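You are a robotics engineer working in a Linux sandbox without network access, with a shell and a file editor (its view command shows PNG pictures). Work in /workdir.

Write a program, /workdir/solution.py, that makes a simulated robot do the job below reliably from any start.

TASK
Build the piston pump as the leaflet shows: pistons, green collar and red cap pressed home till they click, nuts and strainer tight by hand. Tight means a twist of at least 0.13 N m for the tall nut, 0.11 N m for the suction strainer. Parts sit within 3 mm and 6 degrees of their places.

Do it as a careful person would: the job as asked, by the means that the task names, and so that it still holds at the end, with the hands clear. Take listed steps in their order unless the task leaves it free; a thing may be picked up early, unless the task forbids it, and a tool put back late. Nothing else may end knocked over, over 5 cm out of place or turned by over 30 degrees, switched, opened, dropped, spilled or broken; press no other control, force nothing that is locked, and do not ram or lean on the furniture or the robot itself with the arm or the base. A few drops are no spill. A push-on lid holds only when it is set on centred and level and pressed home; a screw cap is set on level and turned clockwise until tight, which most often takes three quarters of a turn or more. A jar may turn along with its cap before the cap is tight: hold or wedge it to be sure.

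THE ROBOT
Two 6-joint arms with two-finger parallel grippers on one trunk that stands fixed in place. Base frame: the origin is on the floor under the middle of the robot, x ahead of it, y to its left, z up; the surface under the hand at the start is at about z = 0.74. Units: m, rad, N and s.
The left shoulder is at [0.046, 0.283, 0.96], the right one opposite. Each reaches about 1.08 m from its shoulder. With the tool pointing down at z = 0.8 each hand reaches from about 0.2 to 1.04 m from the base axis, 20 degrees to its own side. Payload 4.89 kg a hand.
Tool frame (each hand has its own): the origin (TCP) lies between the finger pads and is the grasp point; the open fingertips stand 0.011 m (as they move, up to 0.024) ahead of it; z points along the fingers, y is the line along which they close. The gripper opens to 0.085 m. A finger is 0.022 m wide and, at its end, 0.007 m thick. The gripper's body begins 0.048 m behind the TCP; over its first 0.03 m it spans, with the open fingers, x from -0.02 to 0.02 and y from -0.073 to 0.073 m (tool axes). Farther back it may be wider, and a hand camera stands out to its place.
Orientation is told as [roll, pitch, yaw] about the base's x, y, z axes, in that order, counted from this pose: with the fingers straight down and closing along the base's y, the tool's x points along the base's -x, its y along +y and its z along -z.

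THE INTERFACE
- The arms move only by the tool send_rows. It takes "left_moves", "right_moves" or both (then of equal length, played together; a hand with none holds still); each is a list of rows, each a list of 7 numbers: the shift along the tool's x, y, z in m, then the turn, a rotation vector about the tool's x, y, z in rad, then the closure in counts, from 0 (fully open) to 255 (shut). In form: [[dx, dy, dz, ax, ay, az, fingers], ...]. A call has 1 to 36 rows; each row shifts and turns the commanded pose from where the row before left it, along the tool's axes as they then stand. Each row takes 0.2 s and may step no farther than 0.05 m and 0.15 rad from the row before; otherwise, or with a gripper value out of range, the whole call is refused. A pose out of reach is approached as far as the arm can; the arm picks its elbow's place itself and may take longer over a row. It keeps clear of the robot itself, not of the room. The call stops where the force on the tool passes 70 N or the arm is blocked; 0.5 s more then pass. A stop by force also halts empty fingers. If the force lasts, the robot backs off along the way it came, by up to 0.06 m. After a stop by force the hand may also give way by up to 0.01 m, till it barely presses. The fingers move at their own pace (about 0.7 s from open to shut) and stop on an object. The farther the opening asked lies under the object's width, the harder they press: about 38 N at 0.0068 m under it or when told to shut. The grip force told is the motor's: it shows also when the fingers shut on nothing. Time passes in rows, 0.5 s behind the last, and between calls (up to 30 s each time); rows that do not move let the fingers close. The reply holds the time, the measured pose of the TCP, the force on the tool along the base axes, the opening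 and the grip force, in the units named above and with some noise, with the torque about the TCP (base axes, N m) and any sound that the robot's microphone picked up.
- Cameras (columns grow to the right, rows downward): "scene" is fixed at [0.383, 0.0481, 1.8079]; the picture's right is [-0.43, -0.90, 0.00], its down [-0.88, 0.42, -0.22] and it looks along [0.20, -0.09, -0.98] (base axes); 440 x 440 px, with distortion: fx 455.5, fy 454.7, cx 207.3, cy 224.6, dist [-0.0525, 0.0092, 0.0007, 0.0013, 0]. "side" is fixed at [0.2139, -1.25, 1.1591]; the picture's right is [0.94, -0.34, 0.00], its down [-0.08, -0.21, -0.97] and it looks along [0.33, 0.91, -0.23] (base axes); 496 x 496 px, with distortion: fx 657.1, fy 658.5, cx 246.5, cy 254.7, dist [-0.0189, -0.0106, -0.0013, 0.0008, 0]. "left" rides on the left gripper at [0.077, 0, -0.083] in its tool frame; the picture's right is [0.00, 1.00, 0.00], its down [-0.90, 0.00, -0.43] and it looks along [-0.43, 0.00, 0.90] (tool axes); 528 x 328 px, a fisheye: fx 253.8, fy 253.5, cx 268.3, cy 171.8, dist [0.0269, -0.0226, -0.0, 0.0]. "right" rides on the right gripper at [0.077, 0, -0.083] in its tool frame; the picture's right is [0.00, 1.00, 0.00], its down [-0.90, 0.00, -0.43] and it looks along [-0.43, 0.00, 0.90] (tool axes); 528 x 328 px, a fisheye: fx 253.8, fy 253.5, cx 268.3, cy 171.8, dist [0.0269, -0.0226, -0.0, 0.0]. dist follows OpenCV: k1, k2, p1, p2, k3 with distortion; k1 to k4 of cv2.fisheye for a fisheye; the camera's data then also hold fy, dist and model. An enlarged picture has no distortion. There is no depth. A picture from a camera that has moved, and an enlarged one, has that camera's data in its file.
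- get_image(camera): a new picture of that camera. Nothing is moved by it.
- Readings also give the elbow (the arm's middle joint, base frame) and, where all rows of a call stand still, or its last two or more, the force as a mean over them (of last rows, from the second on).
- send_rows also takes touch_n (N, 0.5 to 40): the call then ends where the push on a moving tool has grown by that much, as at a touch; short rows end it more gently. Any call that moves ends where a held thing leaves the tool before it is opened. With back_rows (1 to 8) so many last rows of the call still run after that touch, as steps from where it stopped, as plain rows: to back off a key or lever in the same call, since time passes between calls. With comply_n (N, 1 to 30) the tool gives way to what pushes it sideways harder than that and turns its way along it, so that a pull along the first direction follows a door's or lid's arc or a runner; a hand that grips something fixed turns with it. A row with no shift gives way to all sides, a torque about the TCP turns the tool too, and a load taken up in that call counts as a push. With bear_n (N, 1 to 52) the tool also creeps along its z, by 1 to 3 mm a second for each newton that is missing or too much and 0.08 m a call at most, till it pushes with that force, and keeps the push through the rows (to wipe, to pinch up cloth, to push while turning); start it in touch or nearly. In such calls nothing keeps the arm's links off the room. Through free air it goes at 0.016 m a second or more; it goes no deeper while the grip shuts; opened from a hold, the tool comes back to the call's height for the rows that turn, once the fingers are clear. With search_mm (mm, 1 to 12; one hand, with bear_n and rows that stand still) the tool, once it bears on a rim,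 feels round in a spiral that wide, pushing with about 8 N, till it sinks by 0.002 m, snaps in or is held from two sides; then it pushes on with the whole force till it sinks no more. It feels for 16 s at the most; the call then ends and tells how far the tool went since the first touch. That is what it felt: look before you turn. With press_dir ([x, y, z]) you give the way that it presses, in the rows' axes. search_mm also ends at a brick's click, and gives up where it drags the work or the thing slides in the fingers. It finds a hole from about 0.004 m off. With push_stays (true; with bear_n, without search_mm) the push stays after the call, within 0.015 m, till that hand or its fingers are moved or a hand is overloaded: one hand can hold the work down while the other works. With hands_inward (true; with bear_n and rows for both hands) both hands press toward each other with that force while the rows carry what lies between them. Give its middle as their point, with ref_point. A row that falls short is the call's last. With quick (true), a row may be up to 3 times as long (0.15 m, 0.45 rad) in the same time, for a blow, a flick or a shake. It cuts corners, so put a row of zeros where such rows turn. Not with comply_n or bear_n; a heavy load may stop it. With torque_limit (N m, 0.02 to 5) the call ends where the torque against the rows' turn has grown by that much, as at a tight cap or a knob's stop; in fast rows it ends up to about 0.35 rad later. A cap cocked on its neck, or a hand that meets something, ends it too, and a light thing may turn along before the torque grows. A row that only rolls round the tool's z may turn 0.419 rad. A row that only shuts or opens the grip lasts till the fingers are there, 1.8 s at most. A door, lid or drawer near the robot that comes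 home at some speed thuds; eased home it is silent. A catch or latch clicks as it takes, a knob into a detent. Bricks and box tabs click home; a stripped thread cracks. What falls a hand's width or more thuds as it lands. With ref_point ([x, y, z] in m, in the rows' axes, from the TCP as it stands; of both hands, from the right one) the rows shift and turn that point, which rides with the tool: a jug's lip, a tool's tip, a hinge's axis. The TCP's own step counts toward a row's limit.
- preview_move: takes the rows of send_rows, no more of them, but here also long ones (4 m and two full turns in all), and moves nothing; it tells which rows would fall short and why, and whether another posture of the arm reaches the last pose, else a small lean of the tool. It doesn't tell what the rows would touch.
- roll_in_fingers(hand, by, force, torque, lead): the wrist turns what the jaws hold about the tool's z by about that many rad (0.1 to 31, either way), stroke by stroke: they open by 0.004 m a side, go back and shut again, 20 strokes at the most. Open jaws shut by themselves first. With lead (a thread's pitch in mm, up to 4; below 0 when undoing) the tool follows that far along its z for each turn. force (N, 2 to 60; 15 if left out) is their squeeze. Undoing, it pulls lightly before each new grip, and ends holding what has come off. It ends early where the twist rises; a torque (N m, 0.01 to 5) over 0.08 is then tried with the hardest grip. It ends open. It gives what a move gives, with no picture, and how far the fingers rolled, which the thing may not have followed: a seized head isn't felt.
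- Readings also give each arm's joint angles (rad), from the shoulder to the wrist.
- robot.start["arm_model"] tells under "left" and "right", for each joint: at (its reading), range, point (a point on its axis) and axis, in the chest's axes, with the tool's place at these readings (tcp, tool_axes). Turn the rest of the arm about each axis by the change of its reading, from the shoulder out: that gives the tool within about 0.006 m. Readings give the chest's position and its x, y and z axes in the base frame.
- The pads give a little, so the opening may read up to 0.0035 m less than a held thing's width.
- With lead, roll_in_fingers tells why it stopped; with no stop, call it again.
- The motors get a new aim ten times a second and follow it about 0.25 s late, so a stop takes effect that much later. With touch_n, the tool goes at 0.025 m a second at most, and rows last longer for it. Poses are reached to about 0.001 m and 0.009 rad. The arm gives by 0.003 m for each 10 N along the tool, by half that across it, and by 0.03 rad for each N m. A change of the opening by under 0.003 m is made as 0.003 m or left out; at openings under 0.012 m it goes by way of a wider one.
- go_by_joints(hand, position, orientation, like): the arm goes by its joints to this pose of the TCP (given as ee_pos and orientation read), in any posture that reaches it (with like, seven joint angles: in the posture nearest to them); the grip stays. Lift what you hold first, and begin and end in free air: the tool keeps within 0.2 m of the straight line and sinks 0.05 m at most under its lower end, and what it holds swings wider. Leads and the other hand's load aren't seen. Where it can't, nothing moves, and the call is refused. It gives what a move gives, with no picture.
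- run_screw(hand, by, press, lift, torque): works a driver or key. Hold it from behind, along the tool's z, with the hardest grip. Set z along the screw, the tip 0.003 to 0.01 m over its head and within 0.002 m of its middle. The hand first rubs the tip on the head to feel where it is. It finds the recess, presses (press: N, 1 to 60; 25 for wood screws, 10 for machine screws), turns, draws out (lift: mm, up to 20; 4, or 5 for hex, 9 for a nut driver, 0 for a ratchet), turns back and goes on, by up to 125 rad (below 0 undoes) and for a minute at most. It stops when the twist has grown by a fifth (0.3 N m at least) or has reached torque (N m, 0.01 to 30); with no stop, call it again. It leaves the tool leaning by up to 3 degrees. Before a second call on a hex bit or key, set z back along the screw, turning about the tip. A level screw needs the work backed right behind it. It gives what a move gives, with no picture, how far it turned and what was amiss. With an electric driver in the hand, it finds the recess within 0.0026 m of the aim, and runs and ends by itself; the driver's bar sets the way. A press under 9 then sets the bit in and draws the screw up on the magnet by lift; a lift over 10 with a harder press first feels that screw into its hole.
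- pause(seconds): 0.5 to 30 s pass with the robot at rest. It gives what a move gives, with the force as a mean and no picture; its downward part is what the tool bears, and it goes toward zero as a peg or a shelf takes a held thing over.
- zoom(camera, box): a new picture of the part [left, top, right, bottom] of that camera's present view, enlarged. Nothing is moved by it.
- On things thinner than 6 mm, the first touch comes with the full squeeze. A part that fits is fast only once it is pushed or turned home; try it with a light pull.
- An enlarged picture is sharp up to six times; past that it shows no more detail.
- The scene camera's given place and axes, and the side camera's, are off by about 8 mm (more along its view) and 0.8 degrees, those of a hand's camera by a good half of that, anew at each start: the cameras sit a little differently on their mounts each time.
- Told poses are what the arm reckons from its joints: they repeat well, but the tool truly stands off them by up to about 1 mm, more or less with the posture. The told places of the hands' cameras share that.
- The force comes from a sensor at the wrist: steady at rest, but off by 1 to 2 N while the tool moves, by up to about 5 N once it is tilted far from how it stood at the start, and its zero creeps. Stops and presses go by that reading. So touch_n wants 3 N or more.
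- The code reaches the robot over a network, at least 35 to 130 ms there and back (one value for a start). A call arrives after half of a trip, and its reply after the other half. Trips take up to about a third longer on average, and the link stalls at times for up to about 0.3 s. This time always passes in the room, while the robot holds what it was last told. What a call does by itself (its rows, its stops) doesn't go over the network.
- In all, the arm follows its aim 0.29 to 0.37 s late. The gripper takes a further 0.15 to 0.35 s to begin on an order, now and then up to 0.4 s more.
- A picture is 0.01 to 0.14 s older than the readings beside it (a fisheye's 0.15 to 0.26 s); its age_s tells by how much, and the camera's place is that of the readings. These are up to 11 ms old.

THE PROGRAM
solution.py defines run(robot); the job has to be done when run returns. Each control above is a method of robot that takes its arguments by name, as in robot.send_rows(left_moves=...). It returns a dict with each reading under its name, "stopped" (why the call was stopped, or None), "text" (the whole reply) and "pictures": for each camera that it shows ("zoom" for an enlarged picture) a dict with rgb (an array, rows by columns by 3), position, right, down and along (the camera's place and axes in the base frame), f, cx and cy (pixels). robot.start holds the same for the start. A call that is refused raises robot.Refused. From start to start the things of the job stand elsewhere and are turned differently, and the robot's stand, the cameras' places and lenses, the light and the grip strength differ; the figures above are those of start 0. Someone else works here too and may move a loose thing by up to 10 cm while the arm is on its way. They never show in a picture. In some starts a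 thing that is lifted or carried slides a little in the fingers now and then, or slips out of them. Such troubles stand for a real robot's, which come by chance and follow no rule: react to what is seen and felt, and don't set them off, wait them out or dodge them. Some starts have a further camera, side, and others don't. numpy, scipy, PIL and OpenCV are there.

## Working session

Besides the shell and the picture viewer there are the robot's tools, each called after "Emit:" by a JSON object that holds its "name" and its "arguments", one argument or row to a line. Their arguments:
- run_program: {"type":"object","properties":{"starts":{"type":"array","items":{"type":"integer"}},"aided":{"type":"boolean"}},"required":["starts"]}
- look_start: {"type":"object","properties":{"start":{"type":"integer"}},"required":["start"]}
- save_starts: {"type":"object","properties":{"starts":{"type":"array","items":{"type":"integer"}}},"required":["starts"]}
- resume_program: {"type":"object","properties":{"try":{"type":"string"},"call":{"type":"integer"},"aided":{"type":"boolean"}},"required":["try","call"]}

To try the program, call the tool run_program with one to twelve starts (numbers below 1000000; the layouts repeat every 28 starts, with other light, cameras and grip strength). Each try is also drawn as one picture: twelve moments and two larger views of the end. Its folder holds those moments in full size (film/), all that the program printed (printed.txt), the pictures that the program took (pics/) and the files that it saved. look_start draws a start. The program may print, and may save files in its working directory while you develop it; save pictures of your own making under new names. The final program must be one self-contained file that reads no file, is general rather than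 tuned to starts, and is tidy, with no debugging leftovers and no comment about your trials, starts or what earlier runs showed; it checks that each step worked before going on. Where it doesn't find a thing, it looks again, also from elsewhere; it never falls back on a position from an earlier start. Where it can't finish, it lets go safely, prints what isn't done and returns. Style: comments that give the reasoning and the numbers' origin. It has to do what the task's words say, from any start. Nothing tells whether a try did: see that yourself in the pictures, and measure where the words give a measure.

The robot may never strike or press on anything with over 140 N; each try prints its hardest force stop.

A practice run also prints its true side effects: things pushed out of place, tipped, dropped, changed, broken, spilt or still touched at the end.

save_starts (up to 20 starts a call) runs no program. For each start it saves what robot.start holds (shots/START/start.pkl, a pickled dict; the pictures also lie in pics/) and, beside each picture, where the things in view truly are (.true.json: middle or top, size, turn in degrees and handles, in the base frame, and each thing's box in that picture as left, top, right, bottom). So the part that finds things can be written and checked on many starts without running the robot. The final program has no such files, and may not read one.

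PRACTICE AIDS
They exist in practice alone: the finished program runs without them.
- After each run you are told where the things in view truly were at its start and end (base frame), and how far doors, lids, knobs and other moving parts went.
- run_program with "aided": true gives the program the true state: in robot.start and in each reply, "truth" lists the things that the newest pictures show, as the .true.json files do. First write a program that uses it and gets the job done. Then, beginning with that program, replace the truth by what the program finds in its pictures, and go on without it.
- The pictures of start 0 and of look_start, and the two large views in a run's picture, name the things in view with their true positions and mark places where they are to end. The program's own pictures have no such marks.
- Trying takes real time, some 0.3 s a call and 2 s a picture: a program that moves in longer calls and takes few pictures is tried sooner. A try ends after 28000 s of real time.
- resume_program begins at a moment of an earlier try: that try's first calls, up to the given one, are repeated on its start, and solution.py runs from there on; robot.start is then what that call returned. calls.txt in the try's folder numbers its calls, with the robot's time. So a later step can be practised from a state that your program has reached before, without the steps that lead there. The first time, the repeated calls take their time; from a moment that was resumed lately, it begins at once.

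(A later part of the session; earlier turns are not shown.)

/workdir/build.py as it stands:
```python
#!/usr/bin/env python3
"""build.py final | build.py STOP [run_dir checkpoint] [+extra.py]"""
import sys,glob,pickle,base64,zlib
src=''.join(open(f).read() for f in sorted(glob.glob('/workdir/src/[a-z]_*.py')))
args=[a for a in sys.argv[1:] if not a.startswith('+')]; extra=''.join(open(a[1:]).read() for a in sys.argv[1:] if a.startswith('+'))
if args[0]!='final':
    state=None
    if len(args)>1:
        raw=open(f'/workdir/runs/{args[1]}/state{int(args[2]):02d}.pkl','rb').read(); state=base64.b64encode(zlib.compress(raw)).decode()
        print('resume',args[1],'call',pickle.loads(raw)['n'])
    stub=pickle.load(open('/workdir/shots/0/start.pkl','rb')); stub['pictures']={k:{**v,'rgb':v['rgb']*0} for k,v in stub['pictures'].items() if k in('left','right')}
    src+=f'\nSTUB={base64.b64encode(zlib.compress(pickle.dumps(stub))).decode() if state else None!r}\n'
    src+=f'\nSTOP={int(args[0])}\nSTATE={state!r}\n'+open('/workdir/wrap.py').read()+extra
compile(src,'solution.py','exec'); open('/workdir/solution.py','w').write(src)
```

View /workdir/v/a.png

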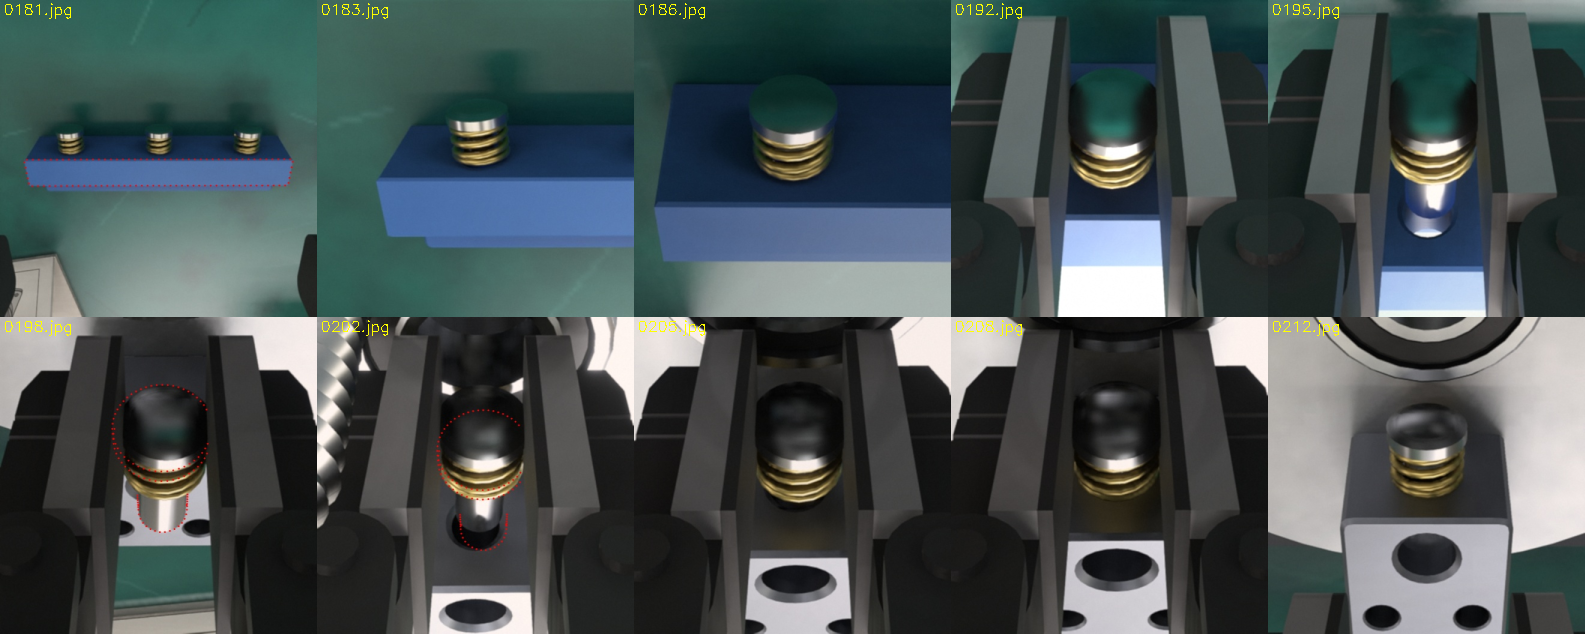

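```bash
cd /workdir && wc -l src/*.py wrap.py build.py && cat src/a_geometry.py src/b_parts.py
```

```text
  194 src/a_geometry.py
  154 src/b_parts.py
  160 src/c_vision.py
  153 src/d_finding.py
  131 src/e_hand.py
   55 src/f_plan.py
  115 src/g_cell.py
  164 src/h_job.py
   89 wrap.py
   14 build.py
 1229 total
"""Builds the piston pump in the order of its leaflet.

Each hand camera is first calibrated on the pump's housing. Every part is then found by fitting a
model of its edges to enlarged pictures, picked, measured again between the fingers, put in its place
by feel, and checked there before the next one is fetched.

Lengths are in mm and angles in rad, except at the robot's interface. A pose is a 4 x 4 matrix in the
base frame. The parts' dimensions were measured from pictures taken from several sides.
"""
import cv2
import numpy as np
from scipy.optimize import least_squares
from scipy.spatial.transform import Rotation

DEG = np.pi / 180
UP = np.array([0., 0., 1.])


# ---------------------------------------------------------------------------------------- poses

def pose(at=(0, 0, 0), yaw=0., pitch=0., roll=0.):
    matrix = np.eye(4)
    matrix[:3, :3] = Rotation.from_euler("xyz", [roll, pitch, yaw]).as_matrix()
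    matrix[:3, 3] = at
    return matrix


def nudge(six):
    """The pose of a small shift (first three numbers) and turn (last three, a rotation vector)."""
    matrix = np.eye(4)
    matrix[:3, :3] = cv2.Rodrigues(np.asarray(six[3:], float))[0]
    matrix[:3, 3] = six[:3]
    return matrix


def inverse(frame):
    return np.linalg.inv(frame)


def apply(frame, points):
    return np.asarray(points, float) @ frame[:3, :3].T + frame[:3, 3]


def origin(frame):
    return frame[:3, 3].copy()


def shifted(frame, by):
    return pose(by) @ frame


def yaw_of(frame):
    return np.arctan2(frame[1, 0], frame[0, 0])


def tilt_of(frame):
    return np.arccos(np.clip(frame[2, 2], -1, 1))


def wrap(angle, period=2 * np.pi):
    return (angle + period / 2) % period - period / 2


def polar(radius, angle, z=0.):
    return np.array([radius * np.cos(angle), radius * np.sin(angle), z])


def length(vector):
    return float(np.linalg.norm(vector))


def span(reach, step):
    """Evenly spaced values from -reach to reach, with 0 among them."""
    count = int(round(reach / step))
    return np.arange(-count, count + 1) * step


def grid(reach, step, axes=((1, 0, 0), (0, 1, 0))):
    """Shifts that fill a disc in the plane of two axes."""
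    a, b = (v.ravel() for v in np.meshgrid(span(reach, step), span(reach, step)))
    return (np.c_[a, b] @ np.asarray(axes, float))[np.hypot(a, b) <= reach + step / 2]


# --------------------------------------------------------------------------------------- shapes

class Shape:
    """What a camera can see of a thing: its edges, and the solids that may hide them."""
    SKIN = 0.3                                   # solids are this much thinner than their edges
    RAY = np.geomspace(0.7, 130, 30)             # where a line of sight is tested for solids

    def __init__(self, spacing=2.):
        self.spacing = spacing
        self.points, self.tangents = np.zeros((0, 3)), np.zeros((0, 3))
        self.walls, self.solids = [], []

    def _add(self, points, tangents):
        self.points = np.vstack([self.points, points])
        self.tangents = np.vstack([self.tangents, tangents])
        return self

    def _segment(self, a, b):
        a, b = np.asarray(a, float), np.asarray(b, float)
        count = max(2, int(length(b - a) / self.spacing))
        share = (np.arange(count)[:, None] + 0.5) / count
        return a + (b - a) * share, np.tile((b - a) / length(b - a), (count, 1))

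    def line(self, a, b):
        return self._add(*self._segment(a, b))

    def circle(self, radius, z, at=(0, 0), frame=np.eye(4)):
        a = np.linspace(0, 2 * np.pi, max(14, int(2 * np.pi * radius / self.spacing)), endpoint=False)
        points = np.c_[at[0] + radius * np.cos(a), at[1] + radius * np.sin(a), np.full(len(a), z)]
        return self._add(apply(frame, points), np.c_[-np.sin(a), np.cos(a), 0 * a] @ frame[:3, :3].T)

    def polygon(self, corners, z, rounding=0.):
        """The sides of a polygon, without their ends where the corners are rounded."""
        corners = np.c_[corners, np.full(len(corners), z)]
        for a, b in zip(corners, np.roll(corners, -1, axis=0)):
            trim = (b - a) / length(b - a) * rounding
            self.line(a + trim, b - trim)
        return self

    def drum(self, profile, at=(0, 0), bore=0., outline=True):
        """A turned solid; the profile is a list of (radius, z), rising."""
        radii, heights = np.array(profile, float).T

        def inside(p):
            r = np.hypot(p[..., 0] - at[0], p[..., 1] - at[1])
            return ((p[..., 2] > heights[0] + self.SKIN) & (p[..., 2] < heights[-1] - self.SKIN)
                    & (r < np.interp(p[..., 2], heights, radii) - self.SKIN) & (r >= bore + self.SKIN * (bore > 0)))
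        self.solids.append(inside)
        if outline:
            self.walls += [(np.array(at, float), r0, z0 + 0.5, z1 - 0.5)
                           for (r0, z0), (r1, z1) in zip(profile, profile[1:]) if r0 == r1 and z1 - z0 > 3]
        return self

    def prism(self, corners, z0, z1):
        """A convex upright solid; the corners run anticlockwise."""
        corners = np.asarray(corners, float)
        sides = np.roll(corners, -1, axis=0) - corners
        normals = np.c_[sides[:, 1], -sides[:, 0]] / np.linalg.norm(sides, axis=1)[:, None]
        limits = (normals * corners).sum(axis=1) - self.SKIN
        self.solids.append(lambda p: (p[..., 2] > z0 + self.SKIN) & (p[..., 2] < z1 - self.SKIN)
                           & (p[..., :2] @ normals.T < limits).all(axis=-1))
        return self

    def contains(self, points):
        return np.any([inside(points) for inside in self.solids], axis=0)

    def seen(self, frame, view, others=()):
        """The edges that the view can show when the thing stands at frame: points and tangents in the
        thing's own axes. others lists the (shape, pose) of things that may be in the way."""
        eye = apply(inverse(frame), view.eye)
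        parts = [(self.points, self.tangents)]
        for at, radius, z0, z1 in self.walls:
            dx, dy = eye[:2] - at
            if np.hypot(dx, dy) > 2 * radius:
                half = np.arccos(radius / np.hypot(dx, dy))
                for angle in np.arctan2(dy, dx) + np.array([-half, half]):
                    parts.append(self._segment(polar(radius, angle, z0) + [*at, 0], polar(radius, angle, z1) + [*at, 0]))
        points, tangents = (np.vstack(column) for column in zip(*parts))
        sight = (eye - points) / np.linalg.norm(eye - points, axis=1)[:, None]
        rays = points[:, None] + sight[:, None] * self.RAY[:, None]
        hidden = self.contains(rays).any(axis=1) | (np.abs((sight * tangents).sum(axis=1)) > 0.97)
        for shape, where in [*others, *view.fingers]:
            hidden |= shape.contains(apply(inverse(where) @ frame, rays)).any(axis=1)
        shown = ~hidden & view.holds(apply(frame, points))
        return points[shown], tangents[shown]


def rectangle(x0, x1, y0, y1):
    return [(x0, y0), (x1, y0), (x1, y1), (x0, y1)]


def hexagon(across_flats, at=(0, 0)):
    return [polar(across_flats / np.sqrt(3), k * 60 * DEG)[:2] + at for k in range(6)]


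def tip_depth(opening):
    """How far the fingertips stand ahead of the TCP: they swing on 57.5 mm links whose pivots lie
    5.7 mm outside the pads of the shut gripper; 11 mm when open, 24.5 mm at the most."""
    return np.sqrt(57.5 ** 2 - (opening / 2 - 5.7) ** 2) - 33.0


def finger_shape(opening):
    """The fingers in the hand's axes (x ahead, z up): pads, their backs, and the links above them."""
    shape, tip = Shape(), -tip_depth(opening)
    for side in (-1, 1):
        for half_width, inner, outer, z0, z1 in ((11.8, -0.4, 8.5, tip - 0.8, tip + 40), (9, 0, 15, tip + 8, tip + 45),
                                                 (21, -1.5, 45, tip + 36, 90)):
            y0, y1 = sorted([side * (opening / 2 + inner), side * (opening / 2 + outer)])
            shape.prism(rectangle(-half_width, half_width, y0, y1), z0, z1)
    return shape


# --------------------------------------------------------------- the fixtures, and the pump's plan
# The housing's axes: origin on the bench under its middle, x towards the element of the leaflet's step 4.

DECK = 34.                                       # the housing's top, over the bench
SEAT = 26.3                                      # the floor of the main bearing's seat
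STUD_CIRCLE, STUD_TOP = 55., 99.
STUD_ANGLES = np.array([60, -60, 192]) * DEG     # uneven, so that the ring fits one way only
ELEMENT_ANGLES = np.array([0, 120, -120]) * DEG
DOWEL_CIRCLE, DOWEL_SPACING = 59.5, 17.


def housing_shape():
    shape = Shape(spacing=4.)
    shape.polygon(rectangle(-91, 91, -91, 91), 7.3, rounding=12).prism(rectangle(-91, 91, -91, 91), 0, 7.3)
    shape.prism(rectangle(-72, 72, -72, 72), 7, 15.2)
    for x, y in rectangle(-62, 62, -62, 62):
        shape.circle(4.1, 15.2, (x, y))
    shape.circle(70, DECK).drum([(71, 15), (71, DECK - 1), (70, DECK)], bore=21.2, outline=False)
    shape.circle(22.15, DECK).circle(11.15, SEAT)
    for angle in STUD_ANGLES:
        at = polar(STUD_CIRCLE, angle)[:2]
        shape.drum([(4.87, DECK + 8), (4.87, STUD_TOP - 18), (5, STUD_TOP)], at).circle(4.2, STUD_TOP, at)
    for angle in ELEMENT_ANGLES:
        for side in (-1, 1):
            at = apply(pose(yaw=angle), [DOWEL_CIRCLE, side * DOWEL_SPACING / 2, 0])[:2]
            shape.drum([(2.96, DECK + 2), (2.96, DECK + 15)], at).circle(2, DECK + 16, at)
    return shape


HOUSING = housing_shape()



# ------------------------------------------------------------------------------ the loose parts
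# A part's axes: origin in the middle of its foot, z up as it sits in the pump.

def loop(radius, z, count=12):
    return np.array([polar(radius, k * 2 * np.pi / count, z) for k in range(count)])


class Kind:
    """A sort of part. period is the turn after which it looks the same (0 if it is round); paint lists
    the (points, colour) that tell it from things of a like outline; askew lists the (pose, period) in
    which it may rest if it does not stand upright."""

    def __init__(self, name, count, radius, height, shape, paint, period=0., askew=()):
        self.name, self.count, self.radius, self.height = name, count, radius, height
        self.shape, self.paint, self.period = shape, paint, period
        self.rests = [(np.eye(4), period), *askew]
        self.middle = np.array([0, 0, height / 2])


def element_shape():
    """x points away from the pump's middle: the port is near the inner face, which has the bore."""
    shape = Shape().prism(rectangle(-15.9, 15.9, -15, 15), 0, 25.2).prism(rectangle(-15.1, 15.1, -14.2, 14.2), 0, 26)
    shape.polygon(rectangle(-15.9, 15.9, -15, 15), 25.2, rounding=2.5)
    shape.polygon(rectangle(-15.1, 15.1, -14.2, 14.2), 26, rounding=2.5)
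    shape.spacing = 1.
    shape.circle(6.2, 26, PORT).circle(5.2, 0, frame=pose(BORE, pitch=90 * DEG))
    for side in (-1, 1):
        shape.circle(3.6, 26, (DOWELS_AT, side * DOWEL_SPACING / 2)).circle(3.25, 25.6, (DOWELS_AT, side * DOWEL_SPACING / 2))
    return shape


def camshaft_shape():
    """x points to the cam's high side."""
    cam = (THROW, 0)
    shape = Shape(1.5).drum([(10, 0), (10, 22)], outline=False).drum([(15.5, 22), (15.5, 24)], cam).circle(15.5, 24, cam)
    shape.drum([(12.4, 24), (12.4, 36.8), (11.2, 38)], cam).circle(11.2, 38, cam).circle(12.4, 36.8, cam)
    return shape.drum([(7, 38), (7, 62.8), (5.8, 64)]).circle(5.8, 64).circle(7, 62.8)


def ring_shape():
    """x points to the brass nipple."""
    shape = Shape(4.).drum([(66, 0), (66, 12)], bore=27, outline=False).circle(65.6, 12).circle(27.2, 12)
    shape.spacing = 1.2                          # the small features alone tell how it is turned
    for angle in STUD_ANGLES:
        shape.circle(5.6, 12, polar(STUD_CIRCLE, angle))
    shape.drum([(5.9, 12), (5.9, 20), (4.7, NIPPLE[2])], NIPPLE[:2]).circle(4.7, NIPPLE[2], NIPPLE).circle(11, 12, NIPPLE)
    shape.drum([(10.5, 12), (10.5, 16.6), (6, 16.7), (6, 28), (4.8, OUTLET[2])], OUTLET[:2], outline=False)
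    return shape.circle(4.8, OUTLET[2], OUTLET)


def nut_shape():
    shape = Shape(1.).prism(hexagon(16.9), 0, 10.7).drum([(8.5, 0), (8.5, 10.7), (7.65, 12)], bore=5.5, outline=False)
    return shape.polygon(hexagon(15.3), 12, 1).polygon(hexagon(16.9), 10.7, 1).circle(5.8, 12).circle(5.35, 11)


def piston_shape():
    """z runs from the head's face to the tip of the stem."""
    shape = Shape(0.8).drum([(7, 0), (7, 2.7), (6.3, 2.8), (6.3, 12), (4, 12.1), (4, 26)], outline=False)
    shape.circle(7, 0).circle(7, 2.7).circle(4, 25.3)
    shape.walls.append((np.zeros(2), 4, 14, 24.5))
    return shape


def tube_shape():
    shape = Shape(1.).drum([(4, 0), (5, 1), (5, 8), (7.5, 8.01), (7.5, 22), (5, 22.01), (5, 29), (4, 30)])
    for radius, z in ((4, 0), (5, 3.2), (5, 4.8), (7.5, 8)):      # end, O-ring and shoulder; both ends are alike
        shape.circle(radius, z).circle(radius, 30 - z)
    return shape


def bearing_shape(radius, height, edges):
    shape = Shape().drum([(radius, 0), (radius, height - 0.7), (edges[0], height)], bore=edges[-1], outline=False)
    for edge in edges:
        shape.circle(edge, height)
    return shape


PORT, BORE, DOWELS_AT = np.array([-6.9, 0, 26]), np.array([-15.9, 0, 14]), 8.6      # on an element
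THROW = 2.                                       # the cam's middle lies this far off the shaft's
NIPPLE, OUTLET = np.array([47, 0, 21.1]), np.array([-27.8, 38.1, 29.1])      # their tops, on the ring
TRAY_TOP, PEG_SHOULDER, RACK_TOP = 16., 24., 27.7
RACK_SLOTS = [pose((-20.2, y, 16.8), pitch=87 * DEG) for y in (-46, 0, 46)]  # the pistons droop by 3 degrees

MAIN_BEARING = Kind("main bearing", 1, 21, 12, bearing_shape(21, 12, (20.2, 17.9, 12.3, 10)),
                    [(loop(15, 12), "dark"), (loop(19.1, 12), "grey")])
CAM_BEARING = Kind("cam bearing", 1, 19, 14, bearing_shape(19, 14, (18.5, 17.1, 13.8, 12.5)), [(loop(15.4, 14), "orange")])
ELEMENT = Kind("pump element", 3, 21, 26, element_shape(), [(loop(11.5, 26)[[0, 3, 4, 8, 9]], "grey")], 2 * np.pi)
CAMSHAFT = Kind("camshaft", 1, 17.5, 64, camshaft_shape(), [(loop(3, 64), "grey")], 2 * np.pi)
COLLAR = Kind("green collar", 1, 17, 8,
              Shape().drum([(16.5, 0), (16.5, 8)], bore=7.2, outline=False).circle(16.5, 8).circle(16.5, 0).circle(8.2, 8),
              [(loop(12, 8), "green")])
TUBE = Kind("transfer tube", 3, 7.5, 30, tube_shape(), [(loop(2, 30, 6), "brass")],
            askew=[(pose((0, 0, 7.5), pitch=90 * DEG), np.pi)])
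RING = Kind("main bearing", 1, 21, 12, bearing_shape(21, 12, (20.2, 17.9, 12.3, 10)),
                    [(loop(15, 12), "dark"), (loop(19.1, 12), "grey")])
CAM_BEARING = Kind("cam bearing", 1, 19, 14, bearing_shape(19, 14, (18.5, 17.1, 13.8, 12.5)), [(loop(15.4, 14), "orange")])
ELEMENT = Kind("pump element", 3, 21, 26, element_shape(), [(loop(11.5, 26)[[0, 3, 4, 8, 9]], "grey")], 2 * np.pi)
CAMSHAFT = Kind("camshaft", 1, 17.5, 64, camshaft_shape(), [(loop(3, 64), "grey")], 2 * np.pi)
COLLAR = Kind("green collar", 1, 17, 8,
              Shape().drum([(16.5, 0), (16.5, 8)], bore=7.2, outline=False).circle(16.5, 8).circle(16.5, 0).circle(8.2, 8),
              [(loop(12, 8), "green")])
TUBE = Kind("transfer tube", 3, 7.5, 30,
            Shape(1.).drum([(5, 0), (5, 8), (7.5, 8.01), (7.5, 22), (5, 22.01), (5, 29), (4, 30)])
            .circle(7.5, 22).circle(7.5, 8).circle(5, 29).circle(4, 30).circle(5, 1), [(loop(2, 30, 6), "brass")],
            askew=[(pose((0, 0, 7.5), pitch=90 * DEG), np.pi)])
RING = Kind("collector ring", 1, 66, 29, ring_shape(), [(loop(32, 12), "grey")], 2 * np.pi)
NUT = Kind("tall nut", 3, 10, 12, nut_shape(), [(loop(6.8, 12), "grey")], 60 * DEG,
           askew=[(pose((0, 0, PEG_SHOULDER - TRAY_TOP)), 60 * DEG)]
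           + [(pose((0, 0, 5), pitch=35 * DEG) @ pose(yaw=turn), 2 * np.pi) for turn in (0, 30 * DEG)])
CAP = Kind("red cap", 1, 10, 15, Shape(1.5).drum([(10, 0), (10, 14), (9, 15)]).circle(10, 14).circle(10, 0),
           [(loop(5, 15), "red")])
STRAINER = Kind("suction strainer", 1, 17, 37.5,
                Shape().drum([(16.7, 0), (16.7, 33.8), (17, 33.9), (17, 36.8), (16.2, 37.5)])
                .circle(17, 36.8).circle(16.4, 12).circle(16.7, 0), [(loop(10, 37.5), "dark")])
PISTON = Kind("sprung piston", 3, 7, 26, piston_shape(), [(np.array([(-6, 0, z) for z in range(4, 11)]), "brass")])
BAR = rectangle(-8, 8, -68.2, 68.2)              # the rack's x runs into its holes
RACK = Kind("piston rack", 1, 70, RACK_TOP, Shape(3.).prism(BAR, 0, RACK_TOP).polygon(BAR, RACK_TOP),
            [(np.array([(0, y, RACK_TOP) for y in span(60, 10)]), "blue"),
             (np.vstack([apply(slot, PISTON.paint[-1][0]) for slot in RACK_SLOTS]), "brass")], 2 * np.pi)
ON_THE_BENCH = [MAIN_BEARING, ELEMENT, CAMSHAFT, CAM_BEARING, COLLAR, TUBE, RING, NUT, CAP, STRAINER]
```

```bash
cd /workdir && cat src/e_hand.py src/f_plan.py
```

```text
# ------------------------------------------------------------------------------------ the hands
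# A hand's axes: origin at the TCP, z up the fingers, y along their closing, the camera behind (at -x).

class Trouble(Exception):
    """A step did not work; it may on another attempt."""


class Hand:
    FLIP = np.array([-1, 1, -1])                 # from the hand's axes to the tool's
    # The arm, from robot.start["arm_model"]: upper arm and forearm together, then the wrist's offsets.
    ARM, ASIDE, OUTWARD, WRIST = 817., 134., 100., 242.

    def __init__(self, robot, side):
        self.robot, self.side, self.sign = robot, side, 1 if side == "left" else -1
        self.read(robot.start)
        self.aim, self.closure = self.pose, 0    # what the robot was last told; its rows count from there
        self.arrivals = 0                        # how many free moves have confirmed that aim
        chest = np.array(robot.start["chest position"])
        self.base = (chest + robot.start["arm_model"][side]["point"][0]) * 1000
        picture = robot.start["pictures"][side]
        self.lens = inverse(self.pose) @ camera_of(picture)
        self.fisheye = picture["f"], np.array([picture["cx"], picture["cy"]]), np.array(picture["rgb"].shape[1::-1])
        # The calibration: the camera's true place, the colour of grey, the housing as this arm reckons.
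        self.mount_error, self.white, self.housing = np.eye(4), np.ones(3), None

    def read(self, reply):
        roll, pitch, yaw = reply[self.side + "_orientation"]
        self.pose = pose(np.array(reply[self.side + "_ee_pos"]) * 1000, yaw, pitch, roll)
        self.opening = reply[self.side + "_grip_width"] * 1000
        self.force = np.array(reply[self.side + "_wrist_force"])
        self.text = reply["text"]
        return reply

    def spare_reach(self, frame):
        wrist = apply(frame, UP * self.WRIST) - self.base
        out = np.sqrt(max(length(wrist[:2]) ** 2 - self.ASIDE ** 2, 0)) - self.OUTWARD
        return self.ARM - np.hypot(out, wrist[2])

    def within_reach(self, frame, spare=15):
        """The pose, drawn towards the arm's base as far as need be."""
        inward = (self.base - origin(frame)) * [1, 1, 0]
        while self.spare_reach(frame) < spare:
            frame = shifted(frame, inward * 5 / length(inward))
        return frame

    def twist(self, frame):
        """The last joint's angle at this pose; it has 175 degrees each way."""
        dx, dy = (origin(frame) - self.base)[:2]
        return wrap(yaw_of(frame) - np.arctan2(dy, dx) - self.sign * np.arcsin(self.ASIDE / np.hypot(dx, dy)))

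    def rows_to(self, goal, step, eased):
        """Rows from the aim to the goal, turning the way round that the wrist allows."""
        start, end = (np.r_[origin(frame), Rotation.from_matrix(frame[:3, :3]).as_euler("xyz")[::-1]]
                      for frame in (self.aim, goal))
        change = end - start
        change[3] += 2 * np.pi * round((self.twist(goal) - self.twist(self.aim) - change[3]) / (2 * np.pi))
        count = max(length(change[:3]) / step, np.abs(change[3:]).sum() / 0.145, 0.5)
        shares = np.linspace(0, 1, int(np.ceil(count * (1.5 if eased else 1))) + 1)
        if eased:                                # starts and ends gently, at 1.5 times the mean speed midway
            shares = shares ** 2 * (3 - 2 * shares)
        frames = [pose(now[:3], *now[3:]) for now in start + shares[:, None] * change]
        self.aim = goal
        return [self.row(inverse(a) @ b) for a, b in zip(frames, frames[1:])]

    def row(self, move=np.eye(4)):
        turn = Rotation.from_matrix(move[:3, :3]).as_rotvec()
        return [*map(float, np.r_[self.FLIP * origin(move) / 1000, self.FLIP * turn]), self.closure]

    def send(self, rows, **options):
        """Plays the rows; returns why they were stopped, or None."""
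        for first in range(0, len(rows), 36):
            reply = self.read(self.robot.send_rows(**{self.side + "_moves": rows[first:first + 36]}, **options))
            if reply["stopped"] or "bear_n" in options:
                self.aim, self.arrivals = self.pose, 0
                return reply["stopped"]
        return None

    def move(self, *goals, step=45.):
        """Through free air."""
        stopped = self.send([row for goal in goals for row in self.rows_to(goal, step, eased=True)])
        miss = inverse(self.aim) @ self.pose
        if stopped or length(origin(miss)) > 10:
            self.aim, self.arrivals = self.pose, 0
            raise Trouble(f"the {self.side} arm did not get where it was sent: {stopped or 'out of reach'}")
        # After a contact the robot's aim is not known exactly. The arm arrives within 1 mm of it, by
        # chance on either side, so the mean of the arrivals since then tells it.
        self.arrivals = min(self.arrivals + 1, 5)
        self.aim = self.aim @ nudge(np.r_[origin(miss), Rotation.from_matrix(miss[:3, :3]).as_rotvec()] / self.arrivals)

    def settle(self, goal):
        """Moves there, and asks once more if it stays off by more than the joints' steps explain."""
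        for _ in range(3):
            self.move(goal)
            if length(origin(self.pose) - origin(goal)) < 0.9:
                return
            self.arrivals = min(self.arrivals, 1)

    def feel(self, goal, touch=5., step=1.5):
        """Goes slowly till the goal or a touch; returns how far it stayed short."""
        way = origin(goal) - origin(self.aim)
        self.send(self.rows_to(goal, step, eased=False), touch_n=touch)
        return float((origin(goal) - origin(self.pose)) @ way / max(length(way), 1e-6))

    def press(self, force, rows=8, way=-UP, **options):
        """Bears on what it touches for so many rows."""
        along = self.FLIP * (self.aim[:3, :3].T @ way)
        self.send([self.row()] * rows, bear_n=force, press_dir=[float(v) for v in along], **options)

    def open_to(self, opening):
        self.closure = int(np.clip(round((85.3 - opening) / 0.3345), 0, 255))      # measured: 0.3345 mm a count
        self.send([self.row()])

    def view(self, box):
        self.read(self.robot.pause(seconds=0.5))                  # a picture is up to 0.26 s old
        picture = self.robot.zoom(camera=self.side, box=[int(round(v)) for v in box])["pictures"]["zoom"]
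        return View(picture, self.pose, self.opening, self.mount_error, self.white)

    def look(self, point, size):
        """An enlarged picture that spans size mm about the point."""
        f, centre, pixels = self.fisheye
        x, y, z = apply(inverse(self.pose @ self.lens @ self.mount_error), point)
        middle = centre + f * np.arctan2(np.hypot(x, y), z) * np.array([x, y]) / max(np.hypot(x, y), 1e-6)
        half = np.clip(f * np.arctan(size / 2 / length([x, y, z])), 44, 150)       # 44: six times enlarged
        middle = np.clip(middle, half, pixels - half)
        return self.view([*(middle - half), *(middle + half)])

    def facing(self, point, distance, yaw, slant=25.5 * DEG):
        """The pose in which the camera looks at the point, so much off the vertical."""
        frame = pose(yaw=yaw, pitch=25.5 * DEG - slant)
        return self.within_reach(shifted(frame, point - apply(frame @ self.lens, UP * distance)))

# ------------------------------------------------------------------------------------- the plan

class Grip:
    """A way to hold a part: across this width, the fingertips so low over its foot, the hand so turned."""

    def __init__(self, width, low, turn, at=(0, 0), lean=0., axes=np.eye(4)):
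        self.width, self.low = width, low
        self.frame = axes @ pose((at[0], at[1], low), turn, lean) @ pose(UP * tip_depth(width))


ALL_ROUND = span(np.pi, 15 * DEG)[1:]
GRIPS = {
    MAIN_BEARING: [Grip(42, 5, turn) for turn in ALL_ROUND],
    # Across its width the fingers keep 6 mm outward of its middle, to pass the stud at 192 degrees.
    ELEMENT: [Grip(30, 12, turn, (6, 0)) for turn in (0, np.pi)] + [Grip(31.8, 12, turn) for turn in (90 * DEG, -90 * DEG)],
    # By head and spring, the pads 3 mm short of the spring's end. The hand leans back to pass the studs,
    # and may lean aside to pass a tall neighbour of the rack.
    PISTON: [Grip(14, -5, 0, (-2, 0), -14 * DEG, pose(pitch=-90 * DEG) @ pose(roll=roll)) for roll in span(12 * DEG, 12 * DEG)],
    CAMSHAFT: [Grip(14, 46, turn) for turn in ALL_ROUND],
    CAM_BEARING: [Grip(38, 8, turn) for turn in ALL_ROUND],
    COLLAR: [Grip(33, 2.8, turn) for turn in ALL_ROUND],
    TUBE: [Grip(15, 11, turn) for turn in ALL_ROUND],
    # The ring is too wide for the hand: one finger goes into its hole, midway between two stud holes.
    RING: [Grip(41.3, 2.5, angle + side * 90 * DEG, polar(45.3, angle))
           for angle in (np.array([[0], [126], [246]]) + span(20, 20)).ravel() * DEG for side in (-1, 1)],
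    NUT: [Grip(17, 4, turn) for turn in ALL_ROUND[3::4]],
    CAP: [Grip(20, 4, turn) for turn in ALL_ROUND],
    STRAINER: [Grip(33.4, 21, turn) for turn in ALL_ROUND],
}


class Step:
    """A part and its place on the housing. Coming along its axis, it first meets its guide entry mm
    before that place. yaw is the hand's there, for parts that may sit turned any way."""

    def __init__(self, kind, place, entry, method, yaw=None):
        self.kind, self.place, self.entry, self.method, self.yaw = kind, place, entry, method, yaw


def leaflet():
    elements = [pose(yaw=angle) @ pose((DOWEL_CIRCLE - DOWELS_AT, 0, DECK)) for angle in ELEMENT_ANGLES]
    shaft = pose((0, 0, SEAT + 12 - 22), -90 * DEG)               # its flange rests on the main bearing
    ring = pose((0, 0, DECK + 26 + 14))                           # it rests on the tubes' shoulders
    return [Step(MAIN_BEARING, pose((0, 0, SEAT)), DECK - SEAT, "seat", 0),
            *[Step(ELEMENT, element, 16, "seat") for element in elements],
            *[Step(PISTON, element @ pose(BORE - [12, 0, 0], pitch=90 * DEG), 14, "plug") for element in elements],
            Step(CAMSHAFT, shaft, 22, "seat"),
            Step(CAM_BEARING, shaft @ pose((THROW, 0, 24)), 40, "seat", 0),
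            Step(COLLAR, shaft @ pose((0, 0, 38)), 26, "snap", 0),
            *[Step(TUBE, element @ pose(PORT - 8 * UP), 8, "seat", 0) for element in elements],
            Step(RING, ring, STUD_TOP - ring[2, 3], "seat"),
            *[Step(NUT, ring @ pose(polar(STUD_CIRCLE, angle, 12)), 13, "screw", 0) for angle in STUD_ANGLES],
            Step(CAP, ring @ pose((*OUTLET[:2], 16.6)), 12.5, "snap", 0),
            Step(STRAINER, ring @ pose((*NIPPLE[:2], 12)), 9, "screw", 0)]
```

```bash
cd /workdir && cat src/g_cell.py src/h_job.py
```

```text
# ------------------------------------------------------------------------- moving about the bench

class Bench:
    """The two hands, and what they know of the things around the housing."""
    # Where to look for parts, from the housing: a first round covers the mat, the rest overlap it.
    SPOTS = ([(x, y) for y in (-430, -170, 80, 300) for x in (-110, 100)]
             + [(0, y) for y in (400, 190, -50, -300, -500)] + [(230, y) for y in (-420, -150, 100, 350)])

    def __init__(self, robot):
        self.hands = [Hand(robot, "left"), Hand(robot, "right")]
        self.housing = pose((600, 0, 740))       # until it is found; the task gives the bench's height
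        self.loose, self.clutter, self.fitted = [], np.zeros((0, 3)), []

    # ---- what is in the way

    def obstacles(self, without=None):
        """Points on top of everything that stands on the bench."""
        sides = np.vstack([Shape(6.).polygon(rectangle(-a, a, -a, a), z).points for a, z in ((91, 7.3), (80, 16))])
        points = [self.clutter, apply(self.housing, np.vstack([sides, loop(71, DECK, 60), loop(60, STUD_TOP, 24)]))]
        for thing in self.loose + [Thing(step.kind, self.housing @ step.place) for step in self.fitted]:
            if thing is not without:
                points.append(apply(thing.frame, thing.kind.shape.points))
        return np.vstack(points)

    def clearance(self, frame, opening, obstacles):
        """How far the fingers, at this pose and opening, keep from the obstacles. Their section was
        measured: 22 by 8 mm for the last 18 mm, widening from there to the knuckles."""
        x, y, z = apply(inverse(frame), obstacles).T
        rise = z + tip_depth(opening)
        beside = np.abs(x) - np.interp(rise, [18, 36, 38], [11, 13.5, 19.5])
        beyond = np.abs(y) - opening / 2 - np.interp(rise, [18, 48, 75], [8, 31, 42])
        return float(np.max([beside, beyond, -rise], axis=0).min())

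    def travel(self, hand, goal, hang=25., spread=75.):
        """Up, across and down, no higher than what stands on the way asks for. The hand and its load hang
        so far under the TCP and spread so far around it."""
        here, there = origin(hand.aim), origin(goal)
        route = [here, there]
        for end in (here, there):                # a corner beside the leaflet is left and entered along x
            x, y = (end - origin(self.housing))[:2]
            if x > 60 and abs(y) > 280 and abs(here[1] - there[1]) > 100:
                route.insert(1, end - (x - 60, 0, 0))
        route[1:-1] = sorted(route[1:-1], key=lambda point: abs(point[1] - here[1]))
        passed = np.vstack([np.linspace(a, b, 30) for a, b in zip(route, route[1:])])[:, :2]
        tops = self.obstacles()
        near = np.linalg.norm(tops[:, None, :2] - passed, axis=2).min(axis=1) < spread
        height = max(tops[near, 2].max(initial=self.housing[2, 3]) + hang + 12, min(here[2], there[2]))
        legs = []
        for point, turned in [(here, hand.aim), *[(point, hand.aim) for point in route[1:-1]], (there, goal)]:
            leg = turned.copy()
            leg[:3, 3] = point[0], point[1], max(point[2], height)
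            legs.append(hand.within_reach(leg, 3))
        legs = [hand.aim, *legs, goal]
        hand.move(*[b for a, b in zip(legs, legs[1:]) if not np.allclose(a, b, atol=0.01)] or [goal])

    def use(self, hand):
        """Sends the other hand out of the way, high up on its own side."""
        for other in self.hands:
            rest = pose((400, other.sign * 550, 1050))
            if other is not hand and length(origin(other.aim) - origin(rest)) > 20:
                self.travel(other, rest)

    # ---- looking

    def calibrate(self):
        """Finds the housing, and has each hand look at it from five sides."""
        right, found = self.hands[1], None
        self.use(right)
        for x, y in ((560, -100), (560, 150), (560, -350), (400, -100)):
            right.move(right.within_reach(pose((x, y, 1110))))
            found = find_housing(right.view((148, 0, 388, 240)), self.housing[2, 3])
            if found is not None:
                break
        else:
            raise Trouble("the housing was not found")
        self.housing = found
        for hand in self.hands[::-1]:
            self.use(hand)
            middle, views = apply(self.housing, UP * DECK), []
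            for yaw, slant, distance in ((0, 25.5, 240), (0, 0, 240), (75, 25.5, 220), (0, 35, 320), (-75, 25.5, 220)):
                self.travel(hand, hand.facing(middle, distance, yaw * DEG, slant * DEG))
                views.append(hand.look(middle, 190))
            hand.mount_error, hand.housing, share = calibrate(views, self.housing)
            if share < 0.6:
                raise Trouble(f"the {hand.side} camera could not be calibrated")
            deck = apply(hand.housing, np.vstack([loop(radius, DECK, 20) for radius in (30, 38, 45)]))
            hand.white = np.nanmedian(np.vstack([view.colours(deck) for view in views]), axis=0)
            self.housing = hand.housing

    def survey(self, spot, kinds):
        """Looks at 0.36 m of the bench about a spot and notes what is there."""
        point = origin(self.housing) + (*spot, 0)
        # The hand stays upright, 0.32 m over the bench, and never goes farther ahead than the housing's rim.
        frame = pose(point + (min(-8, 60 - spot[0]), 0, 320))
        hand = max(self.hands, key=lambda hand: hand.spare_reach(frame) + 300 * (hand.sign * spot[1] > 0))
        self.use(hand)
        self.travel(hand, hand.within_reach(frame))
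        things, clutter = things_in(hand.look(point, 360), hand.housing, kinds)
        self.loose = distinct(self.loose + things)
        self.clutter = np.vstack([self.clutter, clutter])
        for thing in self.loose:
            if thing.kind is RING:
                self.clutter = self.clutter[np.linalg.norm((self.clutter - thing.middle)[:, :2], axis=1) > 85]

    def missing(self):
        held = [thing.kind for thing in self.loose + self.fitted]
        return [kind for kind in [*ON_THE_BENCH, RACK] if held.count(kind) < kind.count]

    def take_stock(self):
        for spot in self.SPOTS[7::-1]:
            self.survey(spot, [*ON_THE_BENCH, RACK])
        for spot in self.SPOTS[8:]:
            if self.missing():
                self.survey(spot, self.missing())

# ------------------------------------------------------------------------------------ the assembly

class Job(Bench):
    GAP = 5.                                     # between a pad and the part, before the fingers close

    def placing(self, hand, step, held):
        """The hand's pose that puts the part, held as it is, in its place."""
        place = hand.housing @ step.place
        if step.yaw is not None:
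            place = pose(origin(place), yaw_of(hand.housing) + step.yaw + yaw_of(held))
        return place @ inverse(held)

    def choose(self, thing, step, hands):
        """The hand and grip with room for the fingers and the least strain on reach and wrist."""
        obstacles, options = self.obstacles(without=thing), []
        for hand in hands:
            for grip in GRIPS[thing.kind]:
                pick = thing.frame @ grip.frame
                ends = [shifted(pick, UP * 50), shifted(self.placing(hand, step, inverse(grip.frame)), UP * (step.entry + 30))]
                spare = min(hand.spare_reach(frame) for frame in ends)
                twists = [abs(hand.twist(frame)) for frame in ends]
                if spare > 5 and max(twists) < 165 * DEG:
                    room = self.clearance(pick, grip.width + 2 * self.GAP, obstacles)
                    options.append((min(room, 8) + min(spare, 100) / 50 - 0.5 * sum(twists) - 0.7 * abs(yaw_of(pick)), hand, grip))
        return max(options, key=lambda option: option[0], default=(0, None, None))[1:]

    def inspect(self, hand, thing, pick):
        """Looks at a part from over it, and corrects its pose."""
        kind = thing.kind
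        over = pose((*thing.middle[:2], thing.middle[2] + kind.height / 2 + 50 + 1.5 * max(kind.radius, 20)), yaw_of(pick))
        self.travel(hand, hand.within_reach(over, 8))
        view = hand.look(thing.middle, max(85, 2.7 * kind.radius))
        foot = thing.middle[2] - kind.height / 2 - self.housing[2, 3]
        level = hand.housing[2, 3] + TRAY_TOP * (foot > TRAY_TOP / 2)
        found = locate(view, kind, np.r_[thing.middle[:2], level], 10)
        if not found or found.quality < LIKELY:
            self.loose.remove(thing)
            raise Trouble(f"the {kind.name} is no longer where it was")
        thing.frame = found.frame

    def grasp(self, hand, thing, pick, width, rise):
        """Lowers the open fingers round a part from so high over its grip, and closes them."""
        hand.open_to(width + 2 * self.GAP)
        hand.settle(shifted(pick, UP * (rise + 6)))
        if hand.feel(pick, step=3) > 1.5:
            raise Trouble(f"the fingers met something on their way to the {thing.kind.name}")
        hand.open_to(width - 8)
        self.loose = [other for other in self.loose if other is not thing]
        self.check_hold(hand, thing.kind, width)
        held = inverse(hand.pose) @ thing.frame
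        return shifted(held, (0, -apply(held, origin(inverse(thing.frame) @ pick))[1], 0))     # the pads centre it

    def check_hold(self, hand, kind, width):
        if not -4.5 < hand.opening - width < 2.5:                 # the pads give by up to 3.5 mm
            raise Trouble(f"the {kind.name} is not in the fingers")

    def fetch(self, step):
        kind = step.kind
        things = sorted([thing for thing in self.loose if thing.kind is kind], key=lambda thing: -thing.quality)
        thing = things[0]
        hand, grip = self.choose(thing, step, self.hands)
        self.use(hand)
        hand.open_to(85)
        self.inspect(hand, thing, thing.frame @ grip.frame)
        hand, grip = self.choose(thing, step, [hand])
        held = self.grasp(hand, thing, thing.frame @ grip.frame, grip.width, kind.height - grip.low)
        return hand, grip, held

    def measure(self, hand, kind, held):
        """The part's pose in the fingers, in which it may have slid or swung."""
        view = hand.look(apply(hand.pose @ held, kind.middle), max(2.6 * kind.radius, 1.4 * kind.height) + 12)
        found = locate_held(view, kind, held)
        if not found or found.quality < LIKELY:
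            return held
        return inverse(hand.pose) @ found.frame

    def bring(self, hand, step, grip, held):
        """Carries the part to just before its guide. Returns the hand's pose with the part in its place."""
        goal = self.placing(hand, step, held)
        hang = -origin(held)[2]
        self.travel(hand, shifted(goal, UP * (step.entry + 8)), hang, 75 + step.kind.radius)
        self.check_hold(hand, step.kind, grip.width)
        goal = self.placing(hand, step, self.measure(hand, step.kind, held))
        hand.settle(shifted(goal, UP * (step.entry + 3)))
        return goal

    def plug(self, step):
        rack = [thing for thing in self.loose if thing.kind is RACK][0]
        count = sum(done.kind is PISTON for done in self.fitted)
        obstacles = self.obstacles(without=rack)
        thing = Thing(PISTON, rack.frame @ RACK_SLOTS[count])
        grip = max(GRIPS[PISTON], key=lambda grip: min(8, self.clearance(thing.frame @ grip.frame, 22, obstacles)) - tilt_of(thing.frame @ grip.frame))
        held = inverse(GRIPS[PISTON][1].frame)
        hand = max(self.hands, key=lambda hand: min(hand.spare_reach(shifted(thing.frame @ grip.frame, UP * 60)),
                                                    hand.spare_reach(shifted(self.placing(hand, step, held), UP * 70))))
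        self.use(hand)
        hand.open_to(85)
        self.travel(hand, hand.facing(rack.middle, 215, yaw_of(rack.frame), 30 * DEG))
        view = hand.look(rack.middle, 165)
        rack.frame = best_fit(view, RACK, scan(view, RACK.shape, [shifted(rack.frame, UP * (hand.housing[2, 3] - rack.frame[2, 3]))], grid(8, 1), 1), [2, 2, .3, 0, 0, .03], paint=0).frame
        thing.frame = rack.frame @ RACK_SLOTS[count]
        hand.look(thing.middle, 40)
        pick = thing.frame @ grip.frame
        self.travel(hand, shifted(pick, UP * 30))
        hand.look(thing.middle, 40)
        self.grasp(hand, thing, pick, 14, 12)
        hand.look(thing.middle, 40)
        hand.feel(shifted(hand.aim, -17 * thing.frame[:3, 2]), touch=10, step=3)
        hand.look(apply(hand.pose @ held, PISTON.middle), 40)
        goal = self.placing(hand, step, held)
        way = (hand.housing @ step.place)[:3, 2]
        before = shifted(goal, -way * (step.entry + 3))
        self.travel(hand, shifted(before, UP * 25), 32, 75)
        self.measure(hand, PISTON, held)
        hand.settle(before)
        self.measure(hand, PISTON, held)
        hand.feel(shifted(goal, -way * 3), touch=8, step=1)
        hand.look(apply(hand.pose @ held, PISTON.middle), 40)
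        hand.feel(shifted(goal, way * 6), touch=25, step=0.5)
        hand.look(apply(hand.pose @ held, PISTON.middle), 40)
        hand.open_to(21)
        hand.move(shifted(hand.aim, UP * 50))
        hand.look(apply(hand.housing @ step.place, PISTON.middle), 40)

    def lower(self, hand, step, goal):
        left = hand.feel(goal, touch=8, step=1.5)
        if left > 1.5:
            hand.press(12, search_mm=3)
        return hand.pose[2, 3] - goal[2, 3]

    def release(self, hand, grip):
        hand.open_to(grip.width + 7)
        hand.move(shifted(hand.aim, UP * 45))

    def seat(self, step):
        hand, grip, held = self.fetch(step)
        goal = self.bring(hand, step, grip, held)
        early = {MAIN_BEARING: 3.7, CAM_BEARING: 8.5}.get(step.kind, -1)
        self.lower(hand, step, shifted(goal, UP * early))
        self.release(hand, grip)
        self.verify(hand, step)

    def verify(self, hand, step):
        kind, place = step.kind, hand.housing @ step.place
        middle = apply(place, kind.middle)
        hand.open_to(85) if hand.pose[2, 3] > self.housing[2, 3] + 130 else None
        self.travel(hand, hand.within_reach(pose((*middle[:2], hand.housing[2, 3] + 150 + 60 * (kind is RING)), yaw_of(hand.aim)), 8))
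        view = hand.look(middle, max(70, 2.7 * kind.radius))
        others = [(HOUSING, hand.housing)] + [(done.kind.shape, hand.housing @ done.place) for done in self.fitted]
        results = scan(view, kind.shape, [shifted(place, UP * dz) for dz in range(0, 12)], grid(1, 0.5), 0.6, others)
        return best_fit(view, kind, results[:2], [0.3, 0.3, 2, 0.02, 0.02, 0.05], others=others)

    def build(self):
        for step in leaflet()[len(self.fitted):]:
            getattr(self, step.method)(step)
            self.fitted.append(step)


def run(robot):
    job = Job(robot)
    job.calibrate()
    job.take_stock()
    job.build()
```

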